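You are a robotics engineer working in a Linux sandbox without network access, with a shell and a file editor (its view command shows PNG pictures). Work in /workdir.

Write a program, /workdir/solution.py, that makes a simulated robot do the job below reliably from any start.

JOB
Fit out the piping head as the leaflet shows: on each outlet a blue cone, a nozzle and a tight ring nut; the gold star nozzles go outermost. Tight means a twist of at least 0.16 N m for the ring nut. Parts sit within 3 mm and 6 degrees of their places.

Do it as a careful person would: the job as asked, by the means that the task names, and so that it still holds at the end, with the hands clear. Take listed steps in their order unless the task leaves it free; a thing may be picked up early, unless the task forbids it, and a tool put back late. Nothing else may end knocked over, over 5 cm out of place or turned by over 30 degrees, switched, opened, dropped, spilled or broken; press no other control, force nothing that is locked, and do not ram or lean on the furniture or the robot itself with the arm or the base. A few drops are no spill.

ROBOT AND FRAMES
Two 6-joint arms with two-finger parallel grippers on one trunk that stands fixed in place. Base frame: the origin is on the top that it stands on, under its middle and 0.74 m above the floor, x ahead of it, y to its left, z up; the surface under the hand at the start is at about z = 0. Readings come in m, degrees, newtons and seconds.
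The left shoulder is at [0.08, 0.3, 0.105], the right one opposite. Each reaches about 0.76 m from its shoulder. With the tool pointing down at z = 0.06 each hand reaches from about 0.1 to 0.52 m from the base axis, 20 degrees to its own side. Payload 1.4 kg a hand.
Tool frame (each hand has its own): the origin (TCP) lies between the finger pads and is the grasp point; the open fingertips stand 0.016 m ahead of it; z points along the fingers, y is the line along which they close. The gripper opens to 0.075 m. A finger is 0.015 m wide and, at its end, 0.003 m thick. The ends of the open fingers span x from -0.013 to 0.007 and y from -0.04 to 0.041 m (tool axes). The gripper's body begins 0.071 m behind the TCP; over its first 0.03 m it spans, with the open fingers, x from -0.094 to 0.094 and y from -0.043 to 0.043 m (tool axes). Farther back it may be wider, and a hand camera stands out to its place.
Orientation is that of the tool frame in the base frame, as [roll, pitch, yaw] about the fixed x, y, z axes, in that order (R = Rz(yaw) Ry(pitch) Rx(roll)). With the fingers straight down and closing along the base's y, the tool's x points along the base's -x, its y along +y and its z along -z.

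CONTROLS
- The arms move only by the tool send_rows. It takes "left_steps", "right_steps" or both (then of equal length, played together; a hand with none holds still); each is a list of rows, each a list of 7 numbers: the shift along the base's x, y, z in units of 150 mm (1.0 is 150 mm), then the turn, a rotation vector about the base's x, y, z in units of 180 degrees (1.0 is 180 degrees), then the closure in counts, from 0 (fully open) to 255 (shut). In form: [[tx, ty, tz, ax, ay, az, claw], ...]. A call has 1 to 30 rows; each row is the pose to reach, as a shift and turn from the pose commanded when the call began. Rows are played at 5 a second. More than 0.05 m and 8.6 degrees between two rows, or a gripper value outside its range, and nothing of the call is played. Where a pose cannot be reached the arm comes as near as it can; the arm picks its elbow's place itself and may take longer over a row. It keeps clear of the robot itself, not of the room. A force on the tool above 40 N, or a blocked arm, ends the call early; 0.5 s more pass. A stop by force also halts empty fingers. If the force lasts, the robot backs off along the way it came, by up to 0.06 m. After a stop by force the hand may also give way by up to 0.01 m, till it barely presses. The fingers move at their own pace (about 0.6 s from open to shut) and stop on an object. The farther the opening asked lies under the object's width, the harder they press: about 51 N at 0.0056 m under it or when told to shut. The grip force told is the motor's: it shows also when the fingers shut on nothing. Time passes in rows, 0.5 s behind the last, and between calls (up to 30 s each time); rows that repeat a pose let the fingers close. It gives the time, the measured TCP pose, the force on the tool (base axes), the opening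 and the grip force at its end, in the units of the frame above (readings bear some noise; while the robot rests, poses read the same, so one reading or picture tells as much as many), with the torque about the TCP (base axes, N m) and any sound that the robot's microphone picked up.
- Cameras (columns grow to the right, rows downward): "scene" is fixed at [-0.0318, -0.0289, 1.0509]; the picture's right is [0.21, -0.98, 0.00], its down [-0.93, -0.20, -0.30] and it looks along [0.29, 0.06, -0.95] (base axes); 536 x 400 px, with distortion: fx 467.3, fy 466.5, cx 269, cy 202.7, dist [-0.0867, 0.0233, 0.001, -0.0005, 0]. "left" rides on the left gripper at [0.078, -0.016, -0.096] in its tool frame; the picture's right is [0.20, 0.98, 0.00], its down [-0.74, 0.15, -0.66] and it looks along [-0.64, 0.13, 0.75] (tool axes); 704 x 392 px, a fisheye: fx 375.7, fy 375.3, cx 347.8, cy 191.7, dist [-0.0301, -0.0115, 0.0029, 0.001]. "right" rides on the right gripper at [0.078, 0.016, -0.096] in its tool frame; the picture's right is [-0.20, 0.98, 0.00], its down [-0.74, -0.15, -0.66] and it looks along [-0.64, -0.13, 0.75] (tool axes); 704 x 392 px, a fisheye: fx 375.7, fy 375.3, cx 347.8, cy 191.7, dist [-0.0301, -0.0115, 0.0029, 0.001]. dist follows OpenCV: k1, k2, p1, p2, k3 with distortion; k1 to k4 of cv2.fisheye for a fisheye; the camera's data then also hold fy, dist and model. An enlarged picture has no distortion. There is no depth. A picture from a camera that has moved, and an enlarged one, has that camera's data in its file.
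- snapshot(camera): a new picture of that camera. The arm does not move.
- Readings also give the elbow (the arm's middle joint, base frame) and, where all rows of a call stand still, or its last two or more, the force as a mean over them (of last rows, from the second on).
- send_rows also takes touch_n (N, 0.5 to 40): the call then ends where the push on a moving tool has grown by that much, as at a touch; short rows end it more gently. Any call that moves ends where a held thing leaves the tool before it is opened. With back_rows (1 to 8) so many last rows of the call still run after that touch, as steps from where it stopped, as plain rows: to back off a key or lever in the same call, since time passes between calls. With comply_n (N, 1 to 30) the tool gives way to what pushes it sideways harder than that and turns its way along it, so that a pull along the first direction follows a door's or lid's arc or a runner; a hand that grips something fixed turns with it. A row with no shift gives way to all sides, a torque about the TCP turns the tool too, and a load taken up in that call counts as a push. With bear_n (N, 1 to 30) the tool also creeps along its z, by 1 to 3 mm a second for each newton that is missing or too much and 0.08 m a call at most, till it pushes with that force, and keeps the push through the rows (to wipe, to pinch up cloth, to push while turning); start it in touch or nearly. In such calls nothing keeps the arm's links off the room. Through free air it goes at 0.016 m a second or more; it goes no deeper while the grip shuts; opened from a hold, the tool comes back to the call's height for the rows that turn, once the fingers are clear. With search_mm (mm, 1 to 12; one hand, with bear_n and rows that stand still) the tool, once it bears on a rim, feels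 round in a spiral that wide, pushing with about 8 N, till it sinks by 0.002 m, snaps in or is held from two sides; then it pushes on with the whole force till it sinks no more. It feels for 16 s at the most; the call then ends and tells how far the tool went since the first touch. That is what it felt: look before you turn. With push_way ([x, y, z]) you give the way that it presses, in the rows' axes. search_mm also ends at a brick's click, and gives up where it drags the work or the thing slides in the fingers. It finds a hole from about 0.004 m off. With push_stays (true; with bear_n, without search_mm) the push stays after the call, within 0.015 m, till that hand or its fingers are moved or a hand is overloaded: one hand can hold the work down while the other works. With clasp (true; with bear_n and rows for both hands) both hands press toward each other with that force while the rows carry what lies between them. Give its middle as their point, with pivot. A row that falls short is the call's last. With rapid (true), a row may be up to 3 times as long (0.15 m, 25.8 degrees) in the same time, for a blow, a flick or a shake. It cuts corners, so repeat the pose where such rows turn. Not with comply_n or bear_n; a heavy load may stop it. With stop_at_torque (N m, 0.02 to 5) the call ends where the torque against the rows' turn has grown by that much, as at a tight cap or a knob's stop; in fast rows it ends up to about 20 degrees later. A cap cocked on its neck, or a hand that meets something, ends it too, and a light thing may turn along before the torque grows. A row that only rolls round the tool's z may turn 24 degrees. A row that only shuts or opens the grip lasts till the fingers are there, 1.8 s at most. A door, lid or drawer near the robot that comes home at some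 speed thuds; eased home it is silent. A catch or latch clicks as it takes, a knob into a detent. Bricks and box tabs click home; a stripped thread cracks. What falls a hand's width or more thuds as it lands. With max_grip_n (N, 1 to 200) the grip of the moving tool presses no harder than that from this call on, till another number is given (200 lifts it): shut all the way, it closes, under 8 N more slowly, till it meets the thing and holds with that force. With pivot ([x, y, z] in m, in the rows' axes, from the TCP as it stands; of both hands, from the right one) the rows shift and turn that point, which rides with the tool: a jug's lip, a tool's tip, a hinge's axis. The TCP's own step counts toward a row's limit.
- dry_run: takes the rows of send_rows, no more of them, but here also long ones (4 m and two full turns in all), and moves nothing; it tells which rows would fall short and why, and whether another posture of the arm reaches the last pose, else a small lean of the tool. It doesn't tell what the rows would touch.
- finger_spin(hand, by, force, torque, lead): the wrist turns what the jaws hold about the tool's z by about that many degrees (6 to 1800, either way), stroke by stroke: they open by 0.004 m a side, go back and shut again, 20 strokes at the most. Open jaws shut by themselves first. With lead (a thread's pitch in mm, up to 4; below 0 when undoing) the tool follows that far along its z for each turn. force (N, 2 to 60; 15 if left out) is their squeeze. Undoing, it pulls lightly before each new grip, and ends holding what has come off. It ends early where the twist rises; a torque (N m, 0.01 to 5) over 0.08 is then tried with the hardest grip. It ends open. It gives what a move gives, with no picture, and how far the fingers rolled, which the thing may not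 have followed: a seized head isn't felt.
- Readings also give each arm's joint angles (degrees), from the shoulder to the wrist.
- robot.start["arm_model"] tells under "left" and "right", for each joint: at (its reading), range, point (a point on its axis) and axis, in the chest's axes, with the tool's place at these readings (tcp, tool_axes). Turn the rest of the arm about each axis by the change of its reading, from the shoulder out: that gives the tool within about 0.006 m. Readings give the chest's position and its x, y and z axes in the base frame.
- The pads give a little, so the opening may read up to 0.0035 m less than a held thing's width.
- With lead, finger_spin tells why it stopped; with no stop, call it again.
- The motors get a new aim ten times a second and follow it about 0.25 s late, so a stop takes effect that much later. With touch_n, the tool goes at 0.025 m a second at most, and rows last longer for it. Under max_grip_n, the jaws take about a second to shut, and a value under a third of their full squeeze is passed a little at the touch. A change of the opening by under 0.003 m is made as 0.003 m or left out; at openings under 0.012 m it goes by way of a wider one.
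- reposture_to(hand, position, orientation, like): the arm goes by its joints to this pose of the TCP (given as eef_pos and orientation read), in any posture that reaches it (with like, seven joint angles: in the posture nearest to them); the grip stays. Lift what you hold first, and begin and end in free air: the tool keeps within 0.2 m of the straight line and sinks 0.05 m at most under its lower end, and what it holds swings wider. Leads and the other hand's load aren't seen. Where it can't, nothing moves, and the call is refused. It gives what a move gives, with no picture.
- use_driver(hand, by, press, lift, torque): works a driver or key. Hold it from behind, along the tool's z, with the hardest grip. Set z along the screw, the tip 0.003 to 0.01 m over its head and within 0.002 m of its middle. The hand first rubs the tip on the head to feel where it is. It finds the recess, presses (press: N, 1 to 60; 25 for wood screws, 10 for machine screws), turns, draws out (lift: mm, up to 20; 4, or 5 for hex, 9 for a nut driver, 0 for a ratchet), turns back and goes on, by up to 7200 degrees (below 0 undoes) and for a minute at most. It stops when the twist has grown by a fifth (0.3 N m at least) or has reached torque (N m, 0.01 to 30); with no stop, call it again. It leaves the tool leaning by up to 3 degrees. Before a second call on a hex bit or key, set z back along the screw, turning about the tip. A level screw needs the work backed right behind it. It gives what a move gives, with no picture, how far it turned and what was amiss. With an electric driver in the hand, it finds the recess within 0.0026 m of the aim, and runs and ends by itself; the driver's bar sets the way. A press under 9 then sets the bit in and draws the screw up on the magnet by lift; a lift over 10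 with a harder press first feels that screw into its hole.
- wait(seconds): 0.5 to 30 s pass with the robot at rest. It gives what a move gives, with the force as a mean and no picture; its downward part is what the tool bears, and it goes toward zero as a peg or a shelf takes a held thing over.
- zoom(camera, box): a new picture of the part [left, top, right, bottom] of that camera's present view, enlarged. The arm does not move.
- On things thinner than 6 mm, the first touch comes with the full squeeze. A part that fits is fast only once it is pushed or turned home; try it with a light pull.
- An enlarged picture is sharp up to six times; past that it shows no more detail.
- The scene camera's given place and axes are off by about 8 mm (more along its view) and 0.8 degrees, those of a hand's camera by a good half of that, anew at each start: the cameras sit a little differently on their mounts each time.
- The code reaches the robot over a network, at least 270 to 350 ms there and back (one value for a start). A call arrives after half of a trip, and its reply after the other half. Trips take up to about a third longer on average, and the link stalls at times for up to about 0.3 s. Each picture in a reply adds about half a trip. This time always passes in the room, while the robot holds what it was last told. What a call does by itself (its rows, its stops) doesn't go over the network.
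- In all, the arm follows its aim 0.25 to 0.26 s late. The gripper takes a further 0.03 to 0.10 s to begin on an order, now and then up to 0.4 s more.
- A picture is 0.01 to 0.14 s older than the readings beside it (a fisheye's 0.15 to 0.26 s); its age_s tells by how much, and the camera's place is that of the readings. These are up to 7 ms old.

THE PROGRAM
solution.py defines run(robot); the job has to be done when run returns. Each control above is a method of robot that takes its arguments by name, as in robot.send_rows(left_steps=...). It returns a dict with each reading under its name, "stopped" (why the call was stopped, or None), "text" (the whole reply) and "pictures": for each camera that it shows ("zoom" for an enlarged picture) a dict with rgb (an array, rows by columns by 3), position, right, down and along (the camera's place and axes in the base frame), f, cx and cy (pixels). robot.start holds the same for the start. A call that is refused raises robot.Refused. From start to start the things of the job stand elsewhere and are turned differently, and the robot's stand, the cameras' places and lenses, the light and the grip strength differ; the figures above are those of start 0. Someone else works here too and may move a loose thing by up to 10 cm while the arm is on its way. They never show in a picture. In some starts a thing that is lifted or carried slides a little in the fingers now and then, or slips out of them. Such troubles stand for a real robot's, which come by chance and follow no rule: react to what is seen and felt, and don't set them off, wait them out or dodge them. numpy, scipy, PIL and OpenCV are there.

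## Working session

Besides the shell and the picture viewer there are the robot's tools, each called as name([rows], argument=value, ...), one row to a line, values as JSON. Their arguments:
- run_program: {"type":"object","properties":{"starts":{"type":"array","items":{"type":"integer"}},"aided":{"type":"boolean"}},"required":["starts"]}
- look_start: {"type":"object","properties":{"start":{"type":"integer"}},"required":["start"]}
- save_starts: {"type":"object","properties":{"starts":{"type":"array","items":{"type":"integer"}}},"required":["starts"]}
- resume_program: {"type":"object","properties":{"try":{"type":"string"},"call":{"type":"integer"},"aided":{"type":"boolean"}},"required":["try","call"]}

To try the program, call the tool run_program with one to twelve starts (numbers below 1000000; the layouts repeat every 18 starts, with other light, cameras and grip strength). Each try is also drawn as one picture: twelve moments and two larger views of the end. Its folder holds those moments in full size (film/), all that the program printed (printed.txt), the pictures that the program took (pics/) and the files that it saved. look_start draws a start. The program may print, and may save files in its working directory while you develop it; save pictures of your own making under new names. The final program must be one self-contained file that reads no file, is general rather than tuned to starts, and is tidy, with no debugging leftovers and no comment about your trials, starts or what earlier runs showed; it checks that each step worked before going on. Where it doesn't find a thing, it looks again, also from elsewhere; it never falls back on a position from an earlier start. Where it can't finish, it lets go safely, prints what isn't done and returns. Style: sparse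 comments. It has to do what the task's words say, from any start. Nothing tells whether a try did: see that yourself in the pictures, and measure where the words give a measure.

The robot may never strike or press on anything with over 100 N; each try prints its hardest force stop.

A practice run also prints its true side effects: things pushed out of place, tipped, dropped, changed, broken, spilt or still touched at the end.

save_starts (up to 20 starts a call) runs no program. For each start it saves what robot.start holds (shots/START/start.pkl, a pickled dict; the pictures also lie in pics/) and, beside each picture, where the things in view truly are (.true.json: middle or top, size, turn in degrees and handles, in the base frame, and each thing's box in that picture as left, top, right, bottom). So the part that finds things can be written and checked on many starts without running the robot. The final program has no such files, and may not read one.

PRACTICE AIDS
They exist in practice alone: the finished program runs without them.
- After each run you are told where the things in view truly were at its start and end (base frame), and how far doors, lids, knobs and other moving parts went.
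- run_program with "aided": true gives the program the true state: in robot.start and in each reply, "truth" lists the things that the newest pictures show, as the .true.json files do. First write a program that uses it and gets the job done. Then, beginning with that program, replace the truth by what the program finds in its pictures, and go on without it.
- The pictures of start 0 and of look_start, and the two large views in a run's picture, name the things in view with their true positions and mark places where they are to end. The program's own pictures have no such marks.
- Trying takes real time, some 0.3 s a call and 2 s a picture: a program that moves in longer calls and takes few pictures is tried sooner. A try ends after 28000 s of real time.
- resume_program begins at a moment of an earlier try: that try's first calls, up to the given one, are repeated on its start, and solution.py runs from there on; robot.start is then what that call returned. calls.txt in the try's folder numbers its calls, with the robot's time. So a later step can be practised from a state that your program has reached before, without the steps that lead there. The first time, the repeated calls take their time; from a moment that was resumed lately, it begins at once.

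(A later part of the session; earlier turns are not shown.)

```bash
cd /workdir && cat src/c_arm.py
```

```text
# ---------------------------------------------------------------- arms

class Setback(Exception):
    """A step went wrong in a way that calls for a new look and another try."""


class NoWay(Setback):
    """No free path was found. Nothing has moved."""


class Unseen(Setback):
    """A part did not show where it was expected."""


class Blocked(Setback):
    """An arm did not get to where it was sent, or lost its load on the way."""


def shortfall(reply):
    """The first row of a call that fell short, and by what shift and turn."""
    found = re.search(r"row (\d+): [^;]*; short by ([\d.]+) m and ([\d.]+) deg", reply["text"])
    return found and (int(found[1]) - 1, float(found[2]), float(found[3]) * DEG)


def thinned(path, step):
    """Every so many of a path's postures, the last among them."""
    return path[::-step][::-1]


def camera_pose(picture):
    U, _, V = np.linalg.svd(np.array([picture["right"], picture["down"], picture["along"]]).T)
    return pose(U @ V, picture["position"])


def hand_spheres(opening, camera_side):
    """The gripper as spheres (x, y, z, radius) in the tool frame."""
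    spheres = [(x, y, -92, 21) for x in (-10, -46, -84) for y in (-28, 0, 28)]
    spheres += [(-44, 0, -125, 33), (-44, 0, -166, 42), (-85, 0, -115, 20), (86, 16 * camera_side, -106, 20),
                (55, 11 * camera_side, -118, 9), (25, 6 * camera_side, -122, 9)]
    for z, back, radius in ((14.5, -4.5, 1.7), (7, -12, 2.4), (-2, -20, 3.1), (-14, -31, 4.5), (-28, -43, 6.5),
                            (-44, -57, 9), (-63, -76, 12.5), (-80, -86, 14.5)):
        spheres += [(x, s * (opening / MM / 2 + radius), z, radius)
                    for x in np.linspace(6.5 - radius, back, 4) for s in (1, -1)]
    return np.array(spheres) * MM


class Arm:
    """One arm. Its joints are: azimuth, shoulder, elbow, wrist pitch, wrist sway and roll."""

    WIDEST = 75 * MM
    FRICTION = np.array([0.5, 1.3, 1.25, 1.35, 1.15, 0.95]) * DEG
    # Expected errors of: joint zeros, joint gains, wrist sag, stand, camera place and camera axes.
    SPREAD = np.r_[np.array([1, 1.5, 2, 3, 2.5, 2.5] + [0.6] * 6 + [0.8]) * DEG, [2 * MM] * 3, [5 * MM] * 3,
                   [0.6 * DEG] * 3]

    def __init__(self, robot, side):
        self.robot, self.side, self.state = robot, side, robot.start
        model = robot.start["arm_model"][side]
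        moving = [i for i, (low, high) in enumerate(model["range"]) if high > low]
        chest = np.array(robot.start["chest position"])
        points, axes = np.array(model["point"])[moving] + chest, np.array(model["axis"])[moving]
        tool = pose(np.array(model["tool_axes"]).T, model["tcp"] + chest)
        wrist = points[4] + axes[4] * ((points[5] - points[4]) @ axes[4])
        self.base = np.r_[points[0, :2], points[1, 2]]
        self.outward = np.sign(self.base[1])
        self.links = norm(np.diff([self.base, *points[1:4], wrist], axis=0), axis=1)
        self.wrist = carry(inverse(tool), wrist)
        self.home = self.solve(tool)
        heading = about(2, self.home[0])
        own_axes = [UP, *[heading[:, 1]] * 3, (heading @ about(1, self.home[1:4].sum()))[:, 0], tool[:3, 2]]
        travel = (np.array(model["range"]) - np.array(model["at"])[:, None])[moving] * DEG
        self.limits = np.sort(self.home[:, None] + np.sign((axes * own_axes).sum(1))[:, None] * travel, axis=1).T
        self.lens = robot.start["pictures"][side]
        self.mount = inverse(self.reading()) @ camera_pose(self.lens)
        self.bias = np.zeros(len(self.SPREAD))
        self.drag = np.array([self.FRICTION] * 2)
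        self.aim = self.q
        self.claw = 0
        self.load = None
        self.held = None

    def chain(self, q):
        """The tool's pose and the places of the joints and of the wrist's motor, by the nominal model."""
        heading = about(2, q[..., 0])
        pitches = np.cumsum(q[..., 1:4], axis=-1)
        joints = [self.base + self.links[0] * heading[..., 0]]
        for i in range(3):
            R = heading @ about(1, pitches[..., i])
            joints.append(joints[-1] + self.links[i + 1] * R[..., 2])
        motor = joints[-1] - 55 * MM * R[..., 0]
        R = R @ about(0, q[..., 4]) @ about(2, q[..., 5])
        return pose(R, joints[-1] - R @ self.wrist), np.stack([*joints, motor], axis=-2)

    def solve(self, T):
        wrist = T[..., :3, 3] + T[..., :3, :3] @ self.wrist - self.base
        azimuth = np.arctan2(wrist[..., 1], wrist[..., 0])
        R = about(2, -azimuth) @ T[..., :3, :3]
        pitch = (np.arctan2(R[..., 0, 2], R[..., 2, 2]) + 1) % (2 * np.pi) - 1
        offset, upper, fore, last = self.links
        out = np.hypot(wrist[..., 0], wrist[..., 1]) - offset - last * np.sin(pitch)
        up = wrist[..., 2] - last * np.cos(pitch)
        with np.errstate(invalid="ignore"):
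            elbow = np.arccos((out ** 2 + up ** 2 - upper ** 2 - fore ** 2) / (2 * upper * fore))
        shoulder = np.arctan2(out, up) - np.arctan2(fore * np.sin(elbow), upper + fore * np.cos(elbow))
        return np.stack([azimuth, shoulder, elbow, pitch - shoulder - elbow, -np.arcsin(np.clip(R[..., 1, 2], -1, 1)),
                         np.arctan2(R[..., 1, 0], R[..., 1, 1])], axis=-1)

    def joint_errors(self, q, bias):
        errors = bias[:6] + bias[6:12] * (q - self.home * [0, 1, 1, 1, 0, 0])
        errors[..., 3] += bias[12] * np.sin(q[..., 1:4].sum(-1))
        return errors

    def tool(self, q=None, bias=None):
        """The tool's true pose at these joint readings, as far as it is known."""
        q, bias = self.q if q is None else q, self.bias if bias is None else bias
        return pose(np.eye(3), bias[13:16]) @ self.chain(q + self.joint_errors(q, bias))[0]

    def camera_mount(self, bias):
        return pose(turn(bias[19:22]) @ self.mount[:3, :3], self.mount[:3, 3] + bias[16:19])

    def align_camera(self, tips):
        """Puts the camera where its rays to the fingertips meet them."""
        rays = tips @ self.mount[:3, :3].T
        off_ray = np.eye(3) - rays[:, :, None] * rays[:, None]
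        eye = np.linalg.solve(off_ray.sum(0), np.einsum("nij,nj->i", off_ray, FINGERTIPS))
        self.bias[16:19] = eye - self.mount[:3, 3]

    def camera(self, q, bias=None):
        bias = self.bias if bias is None else bias
        return self.tool(q, bias) @ self.camera_mount(bias)

    def joints_for(self, T):
        """The joint readings at which the tool truly has this pose; NaN where it is out of reach."""
        true = self.solve(pose(np.eye(3), -self.bias[13:16]) @ T)
        q = true
        for _ in range(3):
            q = true - self.joint_errors(q, self.bias)
        return q

    def slack(self, q):
        """The angle left to the nearest joint limit or to a stretched elbow."""
        room = np.minimum(q - self.limits[0], self.limits[1] - q).min(-1)
        return np.nan_to_num(np.minimum(room, (q[..., 2] - 8 * DEG) / 2), nan=-1.0)

    def clipped(self, q, margin=2 * DEG):
        return np.clip(q, self.limits[0] + margin, self.limits[1] - margin)

    def lifted(self, T, height, way=None):
        """The tool drawn back as nearly along a way as the jaws allow: by default up, and off the arm's own foot."""
        if way is None:
            out = (T[..., :3, 3] - self.base) * [1, 1, 0]
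            way = UP + unit(out) * np.clip(2 - norm(out, axis=-1, keepdims=True) / 0.075, 0, 1)
        closing = T[..., :3, 1]
        return shifted(T, height * unit(way - (closing * way).sum(-1, keepdims=True) * closing))

    def spheres(self, opening):
        return hand_spheres(opening, np.sign(self.mount[1, 3]))

    def reading(self):
        R = Rotation.from_euler("xyz", self.state[self.side + "_orientation"], degrees=True).as_matrix()
        return pose(R, self.state[self.side + "_eef_pos"])

    @property
    def q(self):
        return self.solve(self.reading())

    @property
    def opening(self):
        return self.state[self.side + "_grip_width"]

    @property
    def empty(self):
        return self.opening < 6 * MM

    @property
    def touching(self):
        return "leant on" in self.state["text"]

    def rows(self, path):
        start = self.chain(self.aim)[0]
        return [[*map(float, (T[:3, 3] - start[:3, 3]) / 0.15),
                 *map(float, turn_of(T[:3, :3] @ start[:3, :3].T) / np.pi), self.claw]
                for T in self.chain(np.array(path))[0]]

    def line(self, start, end, pace=1.0):
        """A straight joint path, cut into rows."""
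        T = self.chain(np.linspace(start, end, 9))[0]
        shift = norm(np.diff(T[:, :3, 3], axis=0), axis=1).max() / 0.04
        twist = norm(turn_of(T[1:, :3, :3] @ T[:-1, :3, :3].transpose(0, 2, 1)), axis=1).max() / (7.5 * DEG)
        return list(np.linspace(start, end, int(8 * max(shift, twist) / pace) + 2)[1:])

    def path(self, postures, pace=1.0):
        path = [self.aim]
        for q in postures:
            path += self.line(path[-1], q, pace)
        return path[1:]

    def playable(self, path):
        """As much of a path as the robot itself would go through."""
        if not len(path):
            return path
        ends = thinned(np.arange(len(path)) + 1, (len(path) - 1) // 30 + 1)
        rows = np.array(self.rows(np.array(path)[ends - 1]))
        for before, row in zip(rows[:, 3:6], rows[1:, 3:6]):
            if norm(row - before) > 1:
                row -= 2 * unit(row)
        try:
            reply = self.robot.dry_run(**{self.side + "_steps": rows.tolist()})
        except self.robot.Refused:
            return path[:0]
        short = shortfall(reply)
        if "short" in reply["text"]: dbg("dry", short, reply["text"][-150:])  #dbg
        return path[:np.r_[0, ends][short[0]]] if short else path

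    def aim_short(self, rows, row, shift, twist):
        """Where the aim came to stand when a row fell short."""
        before, after = np.vstack([self.aim, rows])[row:row + 2]
        step = inverse(self.chain(before)[0]) @ self.chain(after)[0]
        share = (shift + 0.06 * twist) / (norm(step[:3, 3]) + 0.06 * norm(turn_of(step[:3, :3])) + 1e-6)
        return after + min(share, 1) * (before - after)

    def play(self, path, **options):
        path = self.clipped(path, 0.3 * DEG)
        for first in range(0, len(path), 30):
            rows, start, touching = path[first:first + 30], self.aim, self.touching
            try:
                self.state = self.robot.send_rows(**{self.side + "_steps": self.rows(rows)}, **options)
            except self.robot.Refused as refusal:
                raise Setback(f"a move of the {self.side} arm was refused: {refusal}") from refusal
            stop, short = self.state["stopped"], shortfall(self.state)
            self.aim = self.q if stop else self.aim_short(rows, *short) if short else rows[-1]
            trace(self)  #dbg
            if "stop_at_torque" in options and re.search("torque|left the tool", str(stop)):
                return
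            if stop or np.abs(self.aim - self.q)[:5].max() > 12 * DEG:
                self.aim = self.q
                raise Blocked(f"the {self.side} arm stopped: {stop or 'it does not follow its aim'}")
            if self.touching and not touching:
                self.play([*rows[:short and short[0]][::-1], start], rapid=True)
                raise Blocked(f"the {self.side} arm touched something")
            if self.load and self.empty:
                raise Blocked(f"the {self.load.kind} is no longer in the {self.side} hand")
            if short:
                return

    def travel(self, postures):
        self.play(self.path(postures, 0.7 if self.load else 1.0))
        if np.abs(postures[-1] - self.q).max() > 8 * DEG:
            raise Blocked(f"the {self.side} arm fell short of its aim")

    def wiggle(self, drift=0):
        """A fading wiggle of the aim, which frees the joints from their friction."""
        sizes = np.repeat(np.linspace(1.3, 0.7, 6) * (-1) ** np.arange(6), 2)
        centres = np.linspace(self.aim, self.aim + drift, len(sizes))
        self.play([*(centres + sizes[:, None] * self.FRICTION * [1, 1, -1, 1, 1, 1]), centres[-1]], rapid=True)

    def settle(self, trust=0.6):
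        """Lets the joints come to their aim, and notes where that is."""
        self.wiggle()
        self.aim = self.aim + trust * (self.q - self.aim)

    def press(self, by):
        """Leans lightly on what the held part touches, while wiggling it home."""
        self.play([self.q], rapid=True)
        self.wiggle(np.nan_to_num(self.joints_for(shifted(self.tool(), by)) - self.q))

    def led(self, path, least=0.15 * DEG):
        """The aims that take the arm along a smooth path from its first posture, each set ahead by the friction."""
        way = np.clip(np.diff(path, axis=0) / least, -1, 1)
        return self.clipped(path[1:] + 0.9 * way * self.FRICTION, 0.3 * DEG)

    def merging(self, path):
        """Aims that ease from the present one into a path of close postures, as far as the robot would go."""
        for steps in (5, 15):
            aims = self.led(path, 0.03 * DEG)
            fade = np.clip(1 - np.arange(1, len(path)) / steps, 0, 1)[:, None]
            aims += fade * (self.aim - path[:1] + path[1:2] - aims[:1])
            count = len(self.playable(aims))
            if count >= min(steps, len(aims)):
                break
        return aims if count == len(aims) else aims[:count - min(3, count // 4)]

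    def nudge(self, move):
        """Turns the joints by these small angles, with each aim set ahead by the joint's friction."""
        q, way = self.q, np.sign(move)
        sense = (way > 0).astype(int), np.arange(6)
        share = np.minimum(0.5 + np.abs(move) / DEG, 1)
        lead = np.where(way, way * share * self.drag[sense], 0.3 * (self.aim - q))
        self.play([step + lead for step in self.line(q, q + move, 0.2)], rapid=True)
        if shortfall(self.state):
            self.drag = np.array([0.8 * self.FRICTION] * 2)
            return
        short = way * (move - (self.q - q))
        stuck = (way != 0) & (short > 0.7 * np.abs(move))
        self.drag[sense] += 0.5 * np.clip(short, -DEG, 0.6 * DEG) + 0.15 * stuck * self.FRICTION
        self.drag = np.clip(self.drag, 0.5 * self.FRICTION, 2 * self.FRICTION)

    def servo(self, T, within=0.8 * MM, tries=6):
        """Brings the fingertips to a nearby pose. A joint stays still if moving it would scatter more than it mends."""
        goal = self.joints_for(T)
        if self.slack(goal) < -1.5 * DEG:
            raise Setback(f"the {self.side} arm cannot reach there")
        near = self.tool(goal + 1e-3 * np.eye(6))
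        tip = np.array([0, 0, TIP + 5 * MM, 1])
        J = np.c_[((near - T) @ tip)[:, :3] * [1, 1, 0.7], 0.04 * turn_of(near[:, :3, :3] @ T[:3, :3].T)].T / 1e-3
        subsets = (np.arange(1, 64)[:, None] >> np.arange(6)) & 1
        solvers = np.linalg.pinv(J * subsets[:, None], rcond=1e-6) * subsets[..., None]
        scatter = subsets @ (norm(J, axis=0) * 0.1 * self.FRICTION) ** 2
        credible = np.minimum(self.drag + 0.2 * self.FRICTION, 1.5 * self.FRICTION)
        misses = []  #dbg
        for _ in range(tries):
            error = J @ (goal - self.q)
            misses.append(norm(error) / MM)  #dbg
            if norm(error) < within:
                break
            moves = solvers @ error
            self.nudge(moves[np.argmin(((error - moves @ J.T) ** 2).sum(1) + scatter)])
        self.drag = np.minimum(self.drag, credible)
        dbg("  servo", np.array(misses), ((self.tool() - T) @ tip)[:3] / MM, (self.q - goal) / DEG, self.drag.ravel() / DEG)  #dbg

    def glide(self, T, step=15 * MM, within=0.8 * MM, tries=6):
        """Goes to a pose along a straight line, with corrections on the way."""
        way = T[:3, 3] - self.tool()[:3, 3]
        count = int(norm(way) / step) + 1
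        for left in range(count - 1, 0, -1):
            self.servo(shifted(T, -way * left / count), max(within, 3 * MM), min(tries, 2))
        self.servo(T, within, tries)

    def open(self, width=WIDEST):
        self.load = self.held = None
        self.claw = int(round(255 * (1 - min(width / self.WIDEST, 1))))
        self.play([self.aim])

    def shut(self, force):
        self.claw = 255
        self.play([self.aim] * 4, max_grip_n=force)

    def view(self, picture=None, q=None):
        """What a picture of this hand shows; with no picture, what one would show from a posture."""
        if picture is None:
            picture = self.lens
        else:
            q = self.solve(camera_pose(picture) @ inverse(self.mount))
        return View(picture, self.camera(q), Fingers(self.tool(q), self.opening), (self, q))

    def snapshot(self):
        return self.view(self.robot.snapshot(camera=self.side)["pictures"][self.side])

    def close_up(self, points, margin):
        wide, points = self.view(q=self.q), np.atleast_2d(points)
        pixels = wide.project(points)
        half = np.ptp(pixels, axis=0).max() / 2 + margin * wide.scale(points.mean(0))
        half = min(max(half, 45), wide.size.min() / 2 - 1)
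        centre = np.clip((pixels.min(0) + pixels.max(0)) / 2, half, wide.size - half)
        box = [int(v) for v in (*(centre - half), *(centre + half))]
        return self.view(self.robot.zoom(camera=self.side, box=box)["pictures"]["zoom"])
```

```bash
cd /workdir && cat src/g_job.py
```

```text
# ---------------------------------------------------------------- the job

CARRY_GRIP, TURN_GRIP, TWIST_GRIP = 15, 18, 35
# The wrist's friction reads as up to about 0.2 N m, so this much leaves well over 0.16 N m on the nut.
TIGHT_READING = 0.5


def sound(fit, quality=0.4):
    return fit is not None and fit.quality > quality and fit.share > 0.45


class Fitter:
    def __init__(self, robot):
        self.arms = [Arm(robot, side) for side in ("left", "right")]
        self.world = World(self.arms)
        self.scout = Scout(self.world)
        self.planner = Planner(self.world, self.scout)
        self.surveys, self.lost = 0, dict.fromkeys(SEAT, 0)

    def locate(self, arm, part):
        """A close look at a loose part; forgets the part if it is not there."""
        view = arm.close_up(part.middle, 42 * MM)
        fit = track(view, part.kind, part.place, 14 * MM, lean=10 * DEG)
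        if not sound(fit, 0.5):
            fits = [fit, search(view, part.kind, part.middle, [UP, *fallen_axes(part.kind)], 14 * MM)]
            fit = best_of(filter(sound, fits))
        show(view, [fit], "locate")  #dbg
        if fit is None or not looks_right(fit, expected=True):
            self.world.forget(part)
            raise Unseen(f"a {part.kind} is not where it was seen")
        dbg("  see", part.kind, fit.quality, fit.share, fit.middle / MM, (fit.middle - part.middle) / MM, fit.place.axis / DEG)  #dbg
        return self.world.observe(part, fit)

    def check_grip(self, arm, view=None):
        """Measures how the part lies in the fingers; gives its place."""
        kind = arm.load.kind
        guess = arm.held.moved(arm.tool())
        middle = guess.at(SHAPES[kind].middle)
        view = view or arm.close_up(middle, 36 * MM)
        fit = track(view, kind, guess, lean=10 * DEG)
        if not sound(fit, 0.5):
            axes = [turn(arm.tool()[:3, 1] * lean) @ guess.axis for lean in np.arange(-48, 49, 12) * DEG]
            fit = best_of(f for f in (fit, search(view, kind, middle, axes)) if sound(f, 0.3))
        show(view, [fit], "grip")  #dbg
        if fit is None:
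            raise Setback(f"the {kind} is not to be seen in the {arm.side} hand")
        was = arm.held  #dbg
        arm.held = fit.place.moved(view.fingers.to_tool)
        dbg("  grip", fit.quality, fit.share, "change", (arm.held.foot - was.foot) / MM, angle(was.axis, arm.held.axis) / DEG, "w", arm.opening / MM)  #dbg
        return fit.place

    def locate_outlet(self, view, outlet, stack, covers):
        """The fits of an outlet and of the topmost part on it, or None if it is not seen with just these parts."""
        kind, guess = stack[-1] if stack else ("outlet", outlet.place)
        axis = self.world.head[:3, 2]
        top = base = track(view, kind, guess, 12 * MM, 0.04, covers, 3 * DEG)
        if not sound(top) or (stack and not looks_right(top, expected=True)) or angle(top.place.axis, axis) > 6 * DEG:
            show(view, [top], "nooutlet", covers)  #dbg
            return None
        if stack:
            base = outlet_under(top)
            covers = [*covers, *((SHAPES[k], base.place.raised(SEAT[k])) for k, _ in stack)]
            seen = track(view, "outlet", Place(base.place.foot, axis), 3 * MM, 0, covers, 0.2 * DEG)
            if seen: dbg("  under", seen.quality, seen.share, (seen.middle - base.middle) / MM)  #dbg
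            if seen and seen.quality > 0.4 and norm(seen.middle - base.middle) < 2.5 * MM:
                base = seen
        show(view, [top, base], "outlet", covers)  #dbg
        dbg("  outlet", kind, top.quality, top.share, base.place.foot / MM, (base.middle - outlet.middle) / MM, top.place.axis / DEG)  #dbg
        return (base, top) if norm(base.middle - outlet.middle) < 12 * MM else None

    def recount(self, view, outlet, covers=()):
        """Checks that an outlet does not show with fewer parts than it was given."""
        for count in reversed(range(outlet.filled)):
            found = self.locate_outlet(view, outlet, outlet.stack()[:count], covers)
            if found and sound(found[1], 0.6):
                self.world.misses += [(kind, outlet.middle) for kind in outlet.wanted[count:outlet.filled]]
                outlet.filled = count
                raise Setback(f"a {outlet.next} no longer sits on its outlet")

    def hover(self, arm, T):
        goal = arm.joints_for(T)
        if arm.slack(goal) < -6 * DEG:
            raise Setback(f"the {arm.side} arm cannot reach there")
        self.scout.go(arm, arm.clipped(goal))
        arm.settle()

    def withdraw(self, arm, height, way=None):
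        T = arm.tool()
        while height > 5 * MM and arm.slack(arm.joints_for(arm.lifted(T, height, way))) < -DEG:
            height -= 5 * MM
        arm.glide(arm.lifted(T, height, way), within=3 * MM, tries=1)

    def pick(self, arm, part, T, held):
        def room(pose=T):
            return min(self.world.clearance(arm, arm.joints_for(pose), JAWS[part.kind], [part])[0], 0)

        planned, planned_room = held.moved(T), room()
        part.tries += 1
        self.hover(arm, arm.lifted(T, LIFT))
        arm.open(JAWS[part.kind])
        self.world.take_in(fit for fit in detect(arm.snapshot(), STOCK) if plausible(fit) and fit.quality > 0.5)
        for height, within in ((LAST_LOOK, 2 * MM), (0, 1.2 * MM)):
            place = self.locate(arm, part)
            if self.world.adopt(part):
                raise Setback(f"a {part.kind} sits on an outlet already")
            if norm(place.foot - planned.foot) > 15 * MM or angle(place.axis, planned.axis) > 12 * DEG:
                raise Setback(f"a {part.kind} lies otherwise than it seemed")
            if room() < planned_room - 4 * MM:
                raise Setback(f"something has come in the way of a {part.kind}")
            T = aligned(T, held, place)
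            arm.glide(arm.lifted(T, height), within=within, tries=4)
        if norm(arm.tool()[:3, 3] - T[:3, 3]) > min(2.5 + 1.5 * part.tries, 9) * MM:
            raise Blocked(f"the {arm.side} hand did not get down to the {part.kind}")
        arm.shut(CARRY_GRIP)
        if arm.empty:
            raise Blocked(f"the {arm.side} hand missed the {part.kind}")
        self.world.remove(part)
        arm.load, arm.held, part.tries = part, place.moved(inverse(arm.tool())), 0
        self.withdraw(arm, LIFT)
        self.check_grip(arm)

    def release(self, arm, way=None):
        """Lets the part go, backs off and looks where it has come to rest."""
        part = arm.load
        part.place = arm.held.moved(arm.tool())
        self.world.things.append(part)
        arm.open(JAWS[part.kind])
        self.withdraw(arm, LIFT, way)
        self.locate(arm, part)

    def set_down(self, arm, T, held):
        """Lets the part go on the board, where it would be with this pose and grip."""
        place = held.moved(T)
        with self.planner.trying(arm, T):
            self.hover(arm, arm.lifted(aligned(T, arm.held, place), LIFT))
        with contextlib.suppress(Setback):
            self.check_grip(arm)
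        T = aligned(T, arm.held, place)
        arm.glide(arm.lifted(T, 8 * MM), within=2.5 * MM, tries=2)
        arm.press(T[:3, 3] - 3 * MM * UP - arm.tool()[:3, 3])
        self.release(arm)

    def aim_at(self, arm, outlet):
        """Brings the held part beside and over an outlet and looks; gives the line along which it has to go."""
        kind = arm.load.kind
        for attempt in range(4):
            T, beside = self.planner.approach(arm, outlet, kind, arm.held)
            self.hover(arm, beside)
            view = arm.close_up([outlet.middle, arm.held.moved(arm.tool()).at(SHAPES[kind].middle)], 32 * MM)
            covers = [(SHAPES[kind], self.check_grip(arm, view))]
            found = self.locate_outlet(view, outlet, outlet.stack(), covers)
            if found:
                top = Sighting(found[1])
                base = self.world.observe(outlet, found[0])
                foot = top.place.at(-SEAT["cone"]) if top.kind == "cone" else base.foot
                return Place(foot, base.axis + self.world.head[:3, 2])
            self.planner.failed.append((arm, T))
            if attempt == 0:
                continue
            self.recount(view, outlet, covers)
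            self.scout.seek_head()
        raise Setback("an outlet is not to be seen")

    def mount(self, arm, outlet):
        part = arm.load
        rest, mouth, clear = np.array(STOPS[part.kind]) * MM

        def over(height):
            return aligned(arm.tool(), arm.held, line.raised(height))

        for _ in range(3):
            line = self.aim_at(arm, outlet)
            arm.glide(over(clear), within=2.5 * MM, tries=2)
            arm.glide(over(mouth), within=2 * MM, tries=2)
            self.check_grip(arm)
            arm.servo(over(mouth))
            arm.glide(over(rest + MM), step=7 * MM, within=1.5 * MM, tries=1)
            arm.press(-5 * MM * line.axis)
            side, height = line.split(arm.held.moved(arm.tool()).foot)
            dbg("  pressed", side / MM, (height - rest) / MM)  #dbg
            if height - rest < 2.5 * MM and norm(side) < 4 * MM:
                break
            self.planner.failed.append((arm, arm.tool()))
            self.withdraw(arm, clear - height, line.axis)
        else:
            raise Setback(f"the {part.kind} did not go on")
        if part.kind == "nut":
            outlet.nut = line.raised(rest)
            outlet.filled += 1
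            self.screw(arm, outlet, arm.held)
        else:
            self.release(arm, line.axis)
            if not self.world.adopt(part):
                raise Setback(f"the {part.kind} does not sit right")

    def locate_nut(self, arm, outlet):
        guess, nozzle = outlet.nut, outlet.wanted[1]
        view = arm.close_up(guess.at(14 * MM), 40 * MM)
        covers = [(SHAPES[nozzle], guess.raised(SEAT[nozzle] - SEAT["nut"]))]
        fit = track(view, "nut", guess, 10 * MM, 0.04, covers, 2 * DEG)
        show(view, [fit], "nut" if sound(fit, 0.3) else "nonut", covers)  #dbg
        if not sound(fit, 0.3) or not looks_right(fit):
            outlet.filled, outlet.turned = 2, 0.0
            self.world.misses.append(("nut", outlet.middle))
            self.recount(view, outlet)
            raise Setback("a nut is not to be seen on its outlet")
        dbg("  nut", fit.quality, fit.share, fit.place.foot / MM, (fit.place.foot - guess.foot) / MM, fit.place.axis / DEG)  #dbg
        outlet.nut = Place(fit.place.foot, fit.place.axis + self.world.head[:3, 2])

    def arc(self, arm, outlet, held, place, sense, pitch=0.0):
        """Close aims that turn the hand round the nut as far as there is room. Sense 1 tightens."""
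        angles = sense * np.arange(0, 230, 1.5) * DEG
        axis = place.frame([0, 1.0, 0])
        screwing = pose(about(2, -angles), -np.outer(angles * pitch / (2 * np.pi), UP))
        q = arm.joints_for(axis @ screwing @ inverse(axis) @ aligned(arm.tool(), held, place))
        slack = arm.slack(q)
        gaps = self.world.clearance(arm, np.nan_to_num(q), JAWS["nut"], [outlet])
        free = (slack >= np.clip(slack[0], -2 * DEG, STROKE_SLACK)) & (gaps >= min(gaps[0], 0) - MM)
        return arm.merging(q[:np.argmin(np.r_[free, False])])

    def take_nut(self, arm, outlet, held, force):
        self.locate_nut(arm, outlet)
        T = aligned(arm.tool(), held, outlet.nut)
        for within in (1.2 * MM, 4.5 * MM):
            arm.servo(T, within, 3)
        arm.shut(force)
        if abs(arm.opening - 42 * MM) > 4 * MM:
            raise Setback("the fingers did not get hold of the nut")

    def regrip(self, arm, outlet, held, sense, force):
        """Lets go of the nut, turns the hand back and takes hold again."""
        stopped = arm.state["stopped"]
        place = Place((held.moved(arm.tool()).foot + outlet.nut.foot) / 2, outlet.nut.axis)
        arm.open(JAWS["nut"])
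        if stopped:
            arm.settle(1.0)
        arm.play(thinned(self.arc(arm, outlet, held, place, -sense), 8), rapid=True)
        self.take_nut(arm, outlet, held, force)

    def stroke(self, arm, outlet, held, sense=1):
        """Turns the gripped nut as far as the wrist goes; tells whether it met a stop."""
        before, place = arm.tool(), held.moved(arm.tool())
        bearing = 2 * MM if outlet.turned < np.pi else 0
        path = self.arc(arm, outlet, held, place.raised(-bearing), sense, THREAD_PITCH)
        arm.play(thinned(path, 5), rapid=True, stop_at_torque=0.25 if sense > 0 else 1.5)
        twist = -sense * turn_of(arm.tool()[:3, :3] @ before[:3, :3].T) @ place.axis
        outlet.turned += sense * ((twist + 1) % (2 * np.pi) - 1)
        dbg("  stroke", len(path) * 1.5, outlet.turned / DEG, bool(arm.state["stopped"]), arm.state[arm.side + "_torque"])  #dbg
        return bool(arm.state["stopped"])

    def twist(self, arm, outlet, held):
        """Leans on the nut a little more at a time; tells whether it stands the tightening torque."""
        place = held.moved(arm.tool())
        before = arm.q  #dbg
        for q in self.arc(arm, outlet, held, place, 1)[2:18]:
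            arm.play([q] * 3, rapid=True)
            torque = np.dot(arm.state[arm.side + "_torque"], place.axis)
            dbg("  twist", torque, (arm.aim - arm.q)[5] / DEG, (arm.q - before)[5] / DEG)  #dbg
            if torque > TIGHT_READING and (arm.aim - arm.q)[5] > 3 * DEG:
                return True
        return False

    def undo(self, arm, outlet, held):
        """Backs a nut that has jammed short of its seat off the thread, so that it can start afresh."""
        outlet.restarted = True
        for _ in range(30):
            if outlet.turned < -30 * DEG:
                break
            self.regrip(arm, outlet, held, -1, 1.5 * TWIST_GRIP)
            self.stroke(arm, outlet, held, -1)
        outlet.turned = max(outlet.turned, 0.0)

    def screw(self, arm, outlet, first_grip):
        """Lets the nut between the fingers settle square, then runs it down its thread and tightens it."""
        held = grip("nut", np.arctan2(-first_grip.axis[0], -first_grip.axis[2])).raised(-MM)
        arm.open(JAWS["nut"])
        self.take_nut(arm, outlet, held, TURN_GRIP)
        stopped = self.stroke(arm, outlet, held)
        stalls, limit = 0, outlet.turned + 1.5 * FULL_TURN
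        while not outlet.tight and stalls < 3 and outlet.turned < limit:
            due, before = stopped or outlet.turned > FULL_TURN, outlet.turned
            self.regrip(arm, outlet, held, 1, TWIST_GRIP if due or before > 0.75 * FULL_TURN else TURN_GRIP)
            if not (due and self.twist(arm, outlet, held)):
                stopped = self.stroke(arm, outlet, held)
                stalls = stalls + 1 if outlet.turned - before < 12 * DEG else 0
            elif outlet.turned > 0.8 * FULL_TURN or outlet.restarted:
                outlet.tight = True
            else:
                self.undo(arm, outlet, held)
                stopped = False
        self.leave_nut(arm, outlet, held)
        if not outlet.tight:
            raise Setback("a nut did not come tight")

    def leave_nut(self, arm, outlet, held):
        """Opens the hand, turns it to where it can rise over the nozzle, and does so."""
        rise, place = STOPS["nut"][2] * MM, outlet.nut

        def room(path):
            q = arm.joints_for(arm.lifted(arm.tool(path), rise, place.axis))
            gaps = self.world.clearance(arm, np.nan_to_num(q), JAWS["nut"], [outlet])
            return np.minimum(np.minimum(arm.slack(q) / DEG, gaps / MM), 3)

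        arm.open(JAWS["nut"])
        path = max((np.vstack([arm.q, self.arc(arm, outlet, held, place, sense)[5::6]]) for sense in (1, -1)),
                   key=lambda path: room(path).max())
        arm.play(path[1:room(path).argmax() + 1], rapid=True)
        self.withdraw(arm, rise, place.axis)

    def return_to_nut(self, outlet):
        outlet.visits += 1
        costs = self.planner.mount_costs(outlet, "nut")
        side, lean = np.unravel_index(costs.argmin(), costs.shape)
        arm, held = self.arms[side], grip("nut", LEANS[lean])
        arm.open(JAWS["nut"])
        T, beside = self.planner.approach(arm, outlet, "nut", held)
        self.planner.failed.append((arm, T))
        self.hover(arm, beside)
        outlet.nut = outlet.place.raised(SEAT["nut"] + THREAD_LENGTH / 2)
        self.locate_nut(arm, outlet)
        for height in (STOPS["nut"][2] * MM, 0):
            arm.glide(aligned(T, held, outlet.nut.raised(height)), within=2 * MM, tries=2)
        self.screw(arm, outlet, held)

    def find_parts(self, outlets):
        """Seeks the parts that these outlets need next; tells whether any is at hand."""
        for kind in sorted({outlet.next for outlet in outlets}):
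            needed = sum(outlet.next == kind for outlet in outlets)
            if len(self.world.loose(kind)) < needed - self.lost[kind]:
                self.scout.seek(kind, needed - self.lost[kind])
            self.lost[kind] = max(0, needed - len(self.world.loose(kind)))
        return any(self.world.loose(outlet.next) for outlet in outlets)

    def advance(self):
        """Does the next step of the job; tells whether there was any."""
        if not self.world.outlets:
            self.surveys += 1
            if self.surveys > 3:
                return False
            self.scout.survey()
        checkpoint(self)  #dbg
        for outlet in self.world.outlets:
            if outlet.next is None and not outlet.tight and outlet.visits < 8 and outlet.turned < 4 * FULL_TURN:
                self.return_to_nut(outlet)
                return True
        for stage in range(3):
            outlets = [outlet for outlet in self.world.outlets if outlet.filled == stage]
            if self.find_parts(outlets):
                part, outlet = self.planner.next_pair(outlets)
                dbg("STEP", part.kind, part.middle / MM, angle(part.place.axis, UP) / DEG, "to", self.world.outlets.index(outlet))  #dbg
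                arm, T, held, release = self.planner.grasp(part, outlet)
                with self.planner.trying(arm, T):
                    self.pick(arm, part, T, held)
                if release is None:
                    self.mount(arm, outlet)
                else:
                    self.set_down(arm, release, held)
                return True
        return False

    def free_hand(self, arm):
        """Backs a hand away from the work, and puts down what it holds."""
        with contextlib.suppress(Setback):
            arm.play([arm.aim] * 3)
        if arm.load and arm.empty:
            self.world.misses.append((arm.load.kind, arm.tool()[:3, 3]))
            arm.load = None
        if arm.claw == 255 and not arm.load:
            arm.open(arm.opening + 15 * MM)
        if self.world.clearance(arm, arm.q, arm.opening, loaded=True) < 15 * MM:
            at_outlet = any(norm(o.place.split(arm.tool()[:3, 3])[0]) < 25 * MM for o in self.world.outlets)
            self.withdraw(arm, 55 * MM, self.world.head[:3, 2] if at_outlet else UP)
        if arm.load:
            frames = self.planner.resting_frames(arm.load.kind, [])
            poses, costs = self.planner.costs(arm, arm.load.kind, frames, [arm.held], [])
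            self.set_down(arm, poses.reshape(-1, 4, 4)[(costs[..., 0] - 5 * frames[..., 2, 2]).argmin()], arm.held)

    def unload(self, arm):
        """Lowers a part that cannot be carried off onto whatever lies under it."""
        if arm.load:
            shape, place = SHAPES[arm.load.kind], arm.held.moved(arm.tool())
            depths = np.arange(0, 0.3, MM)
            below = place.at(shape.middle) - np.outer(depths + shape.rest_height(angle(place.axis, UP)), UP)
            landed = np.minimum(self.world.from_things(below), self.world.from_furniture(below)) < 3 * MM
            with contextlib.suppress(Setback):
                arm.glide(shifted(arm.tool(), -depths[landed.argmax()] * UP), within=3 * MM, tries=2)
            self.release(arm)

    def recover(self, trouble):
        report(trouble)
        for arm in self.arms:
            for remedy in [self.free_hand] * 4 + [self.unload]:
                try:
                    remedy(arm)
                    break
                except Setback as more:
                    report(more)

    def work(self):
        for _ in range(60):
            try:
                if any(arm.load for arm in self.arms) or not self.advance():
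                    break
            except Setback as trouble:
                self.recover(trouble)

    def finish(self):
        for arm in self.arms:
            try:
                self.scout.park(arm)
            except Setback as trouble:
                self.recover(trouble)
        left = [f"outlet {i + 1} lacks: {', '.join(outlet.wanted[outlet.filled:] or ['tightening'])}"
                for i, outlet in enumerate(self.world.outlets) if not outlet.tight]
        if not self.world.outlets:
            left = ["nothing was fitted"]
        print("Not done: " + "; ".join(left) if left else "All four outlets are fitted and their nuts are tight.")


def report(trouble):
    dbg("SETBACK", trouble)  #dbg
    print(f"Setback: {trouble}")


def run(robot):
    fitter = Fitter(robot)
    fitter.work()
    fitter.finish()
```

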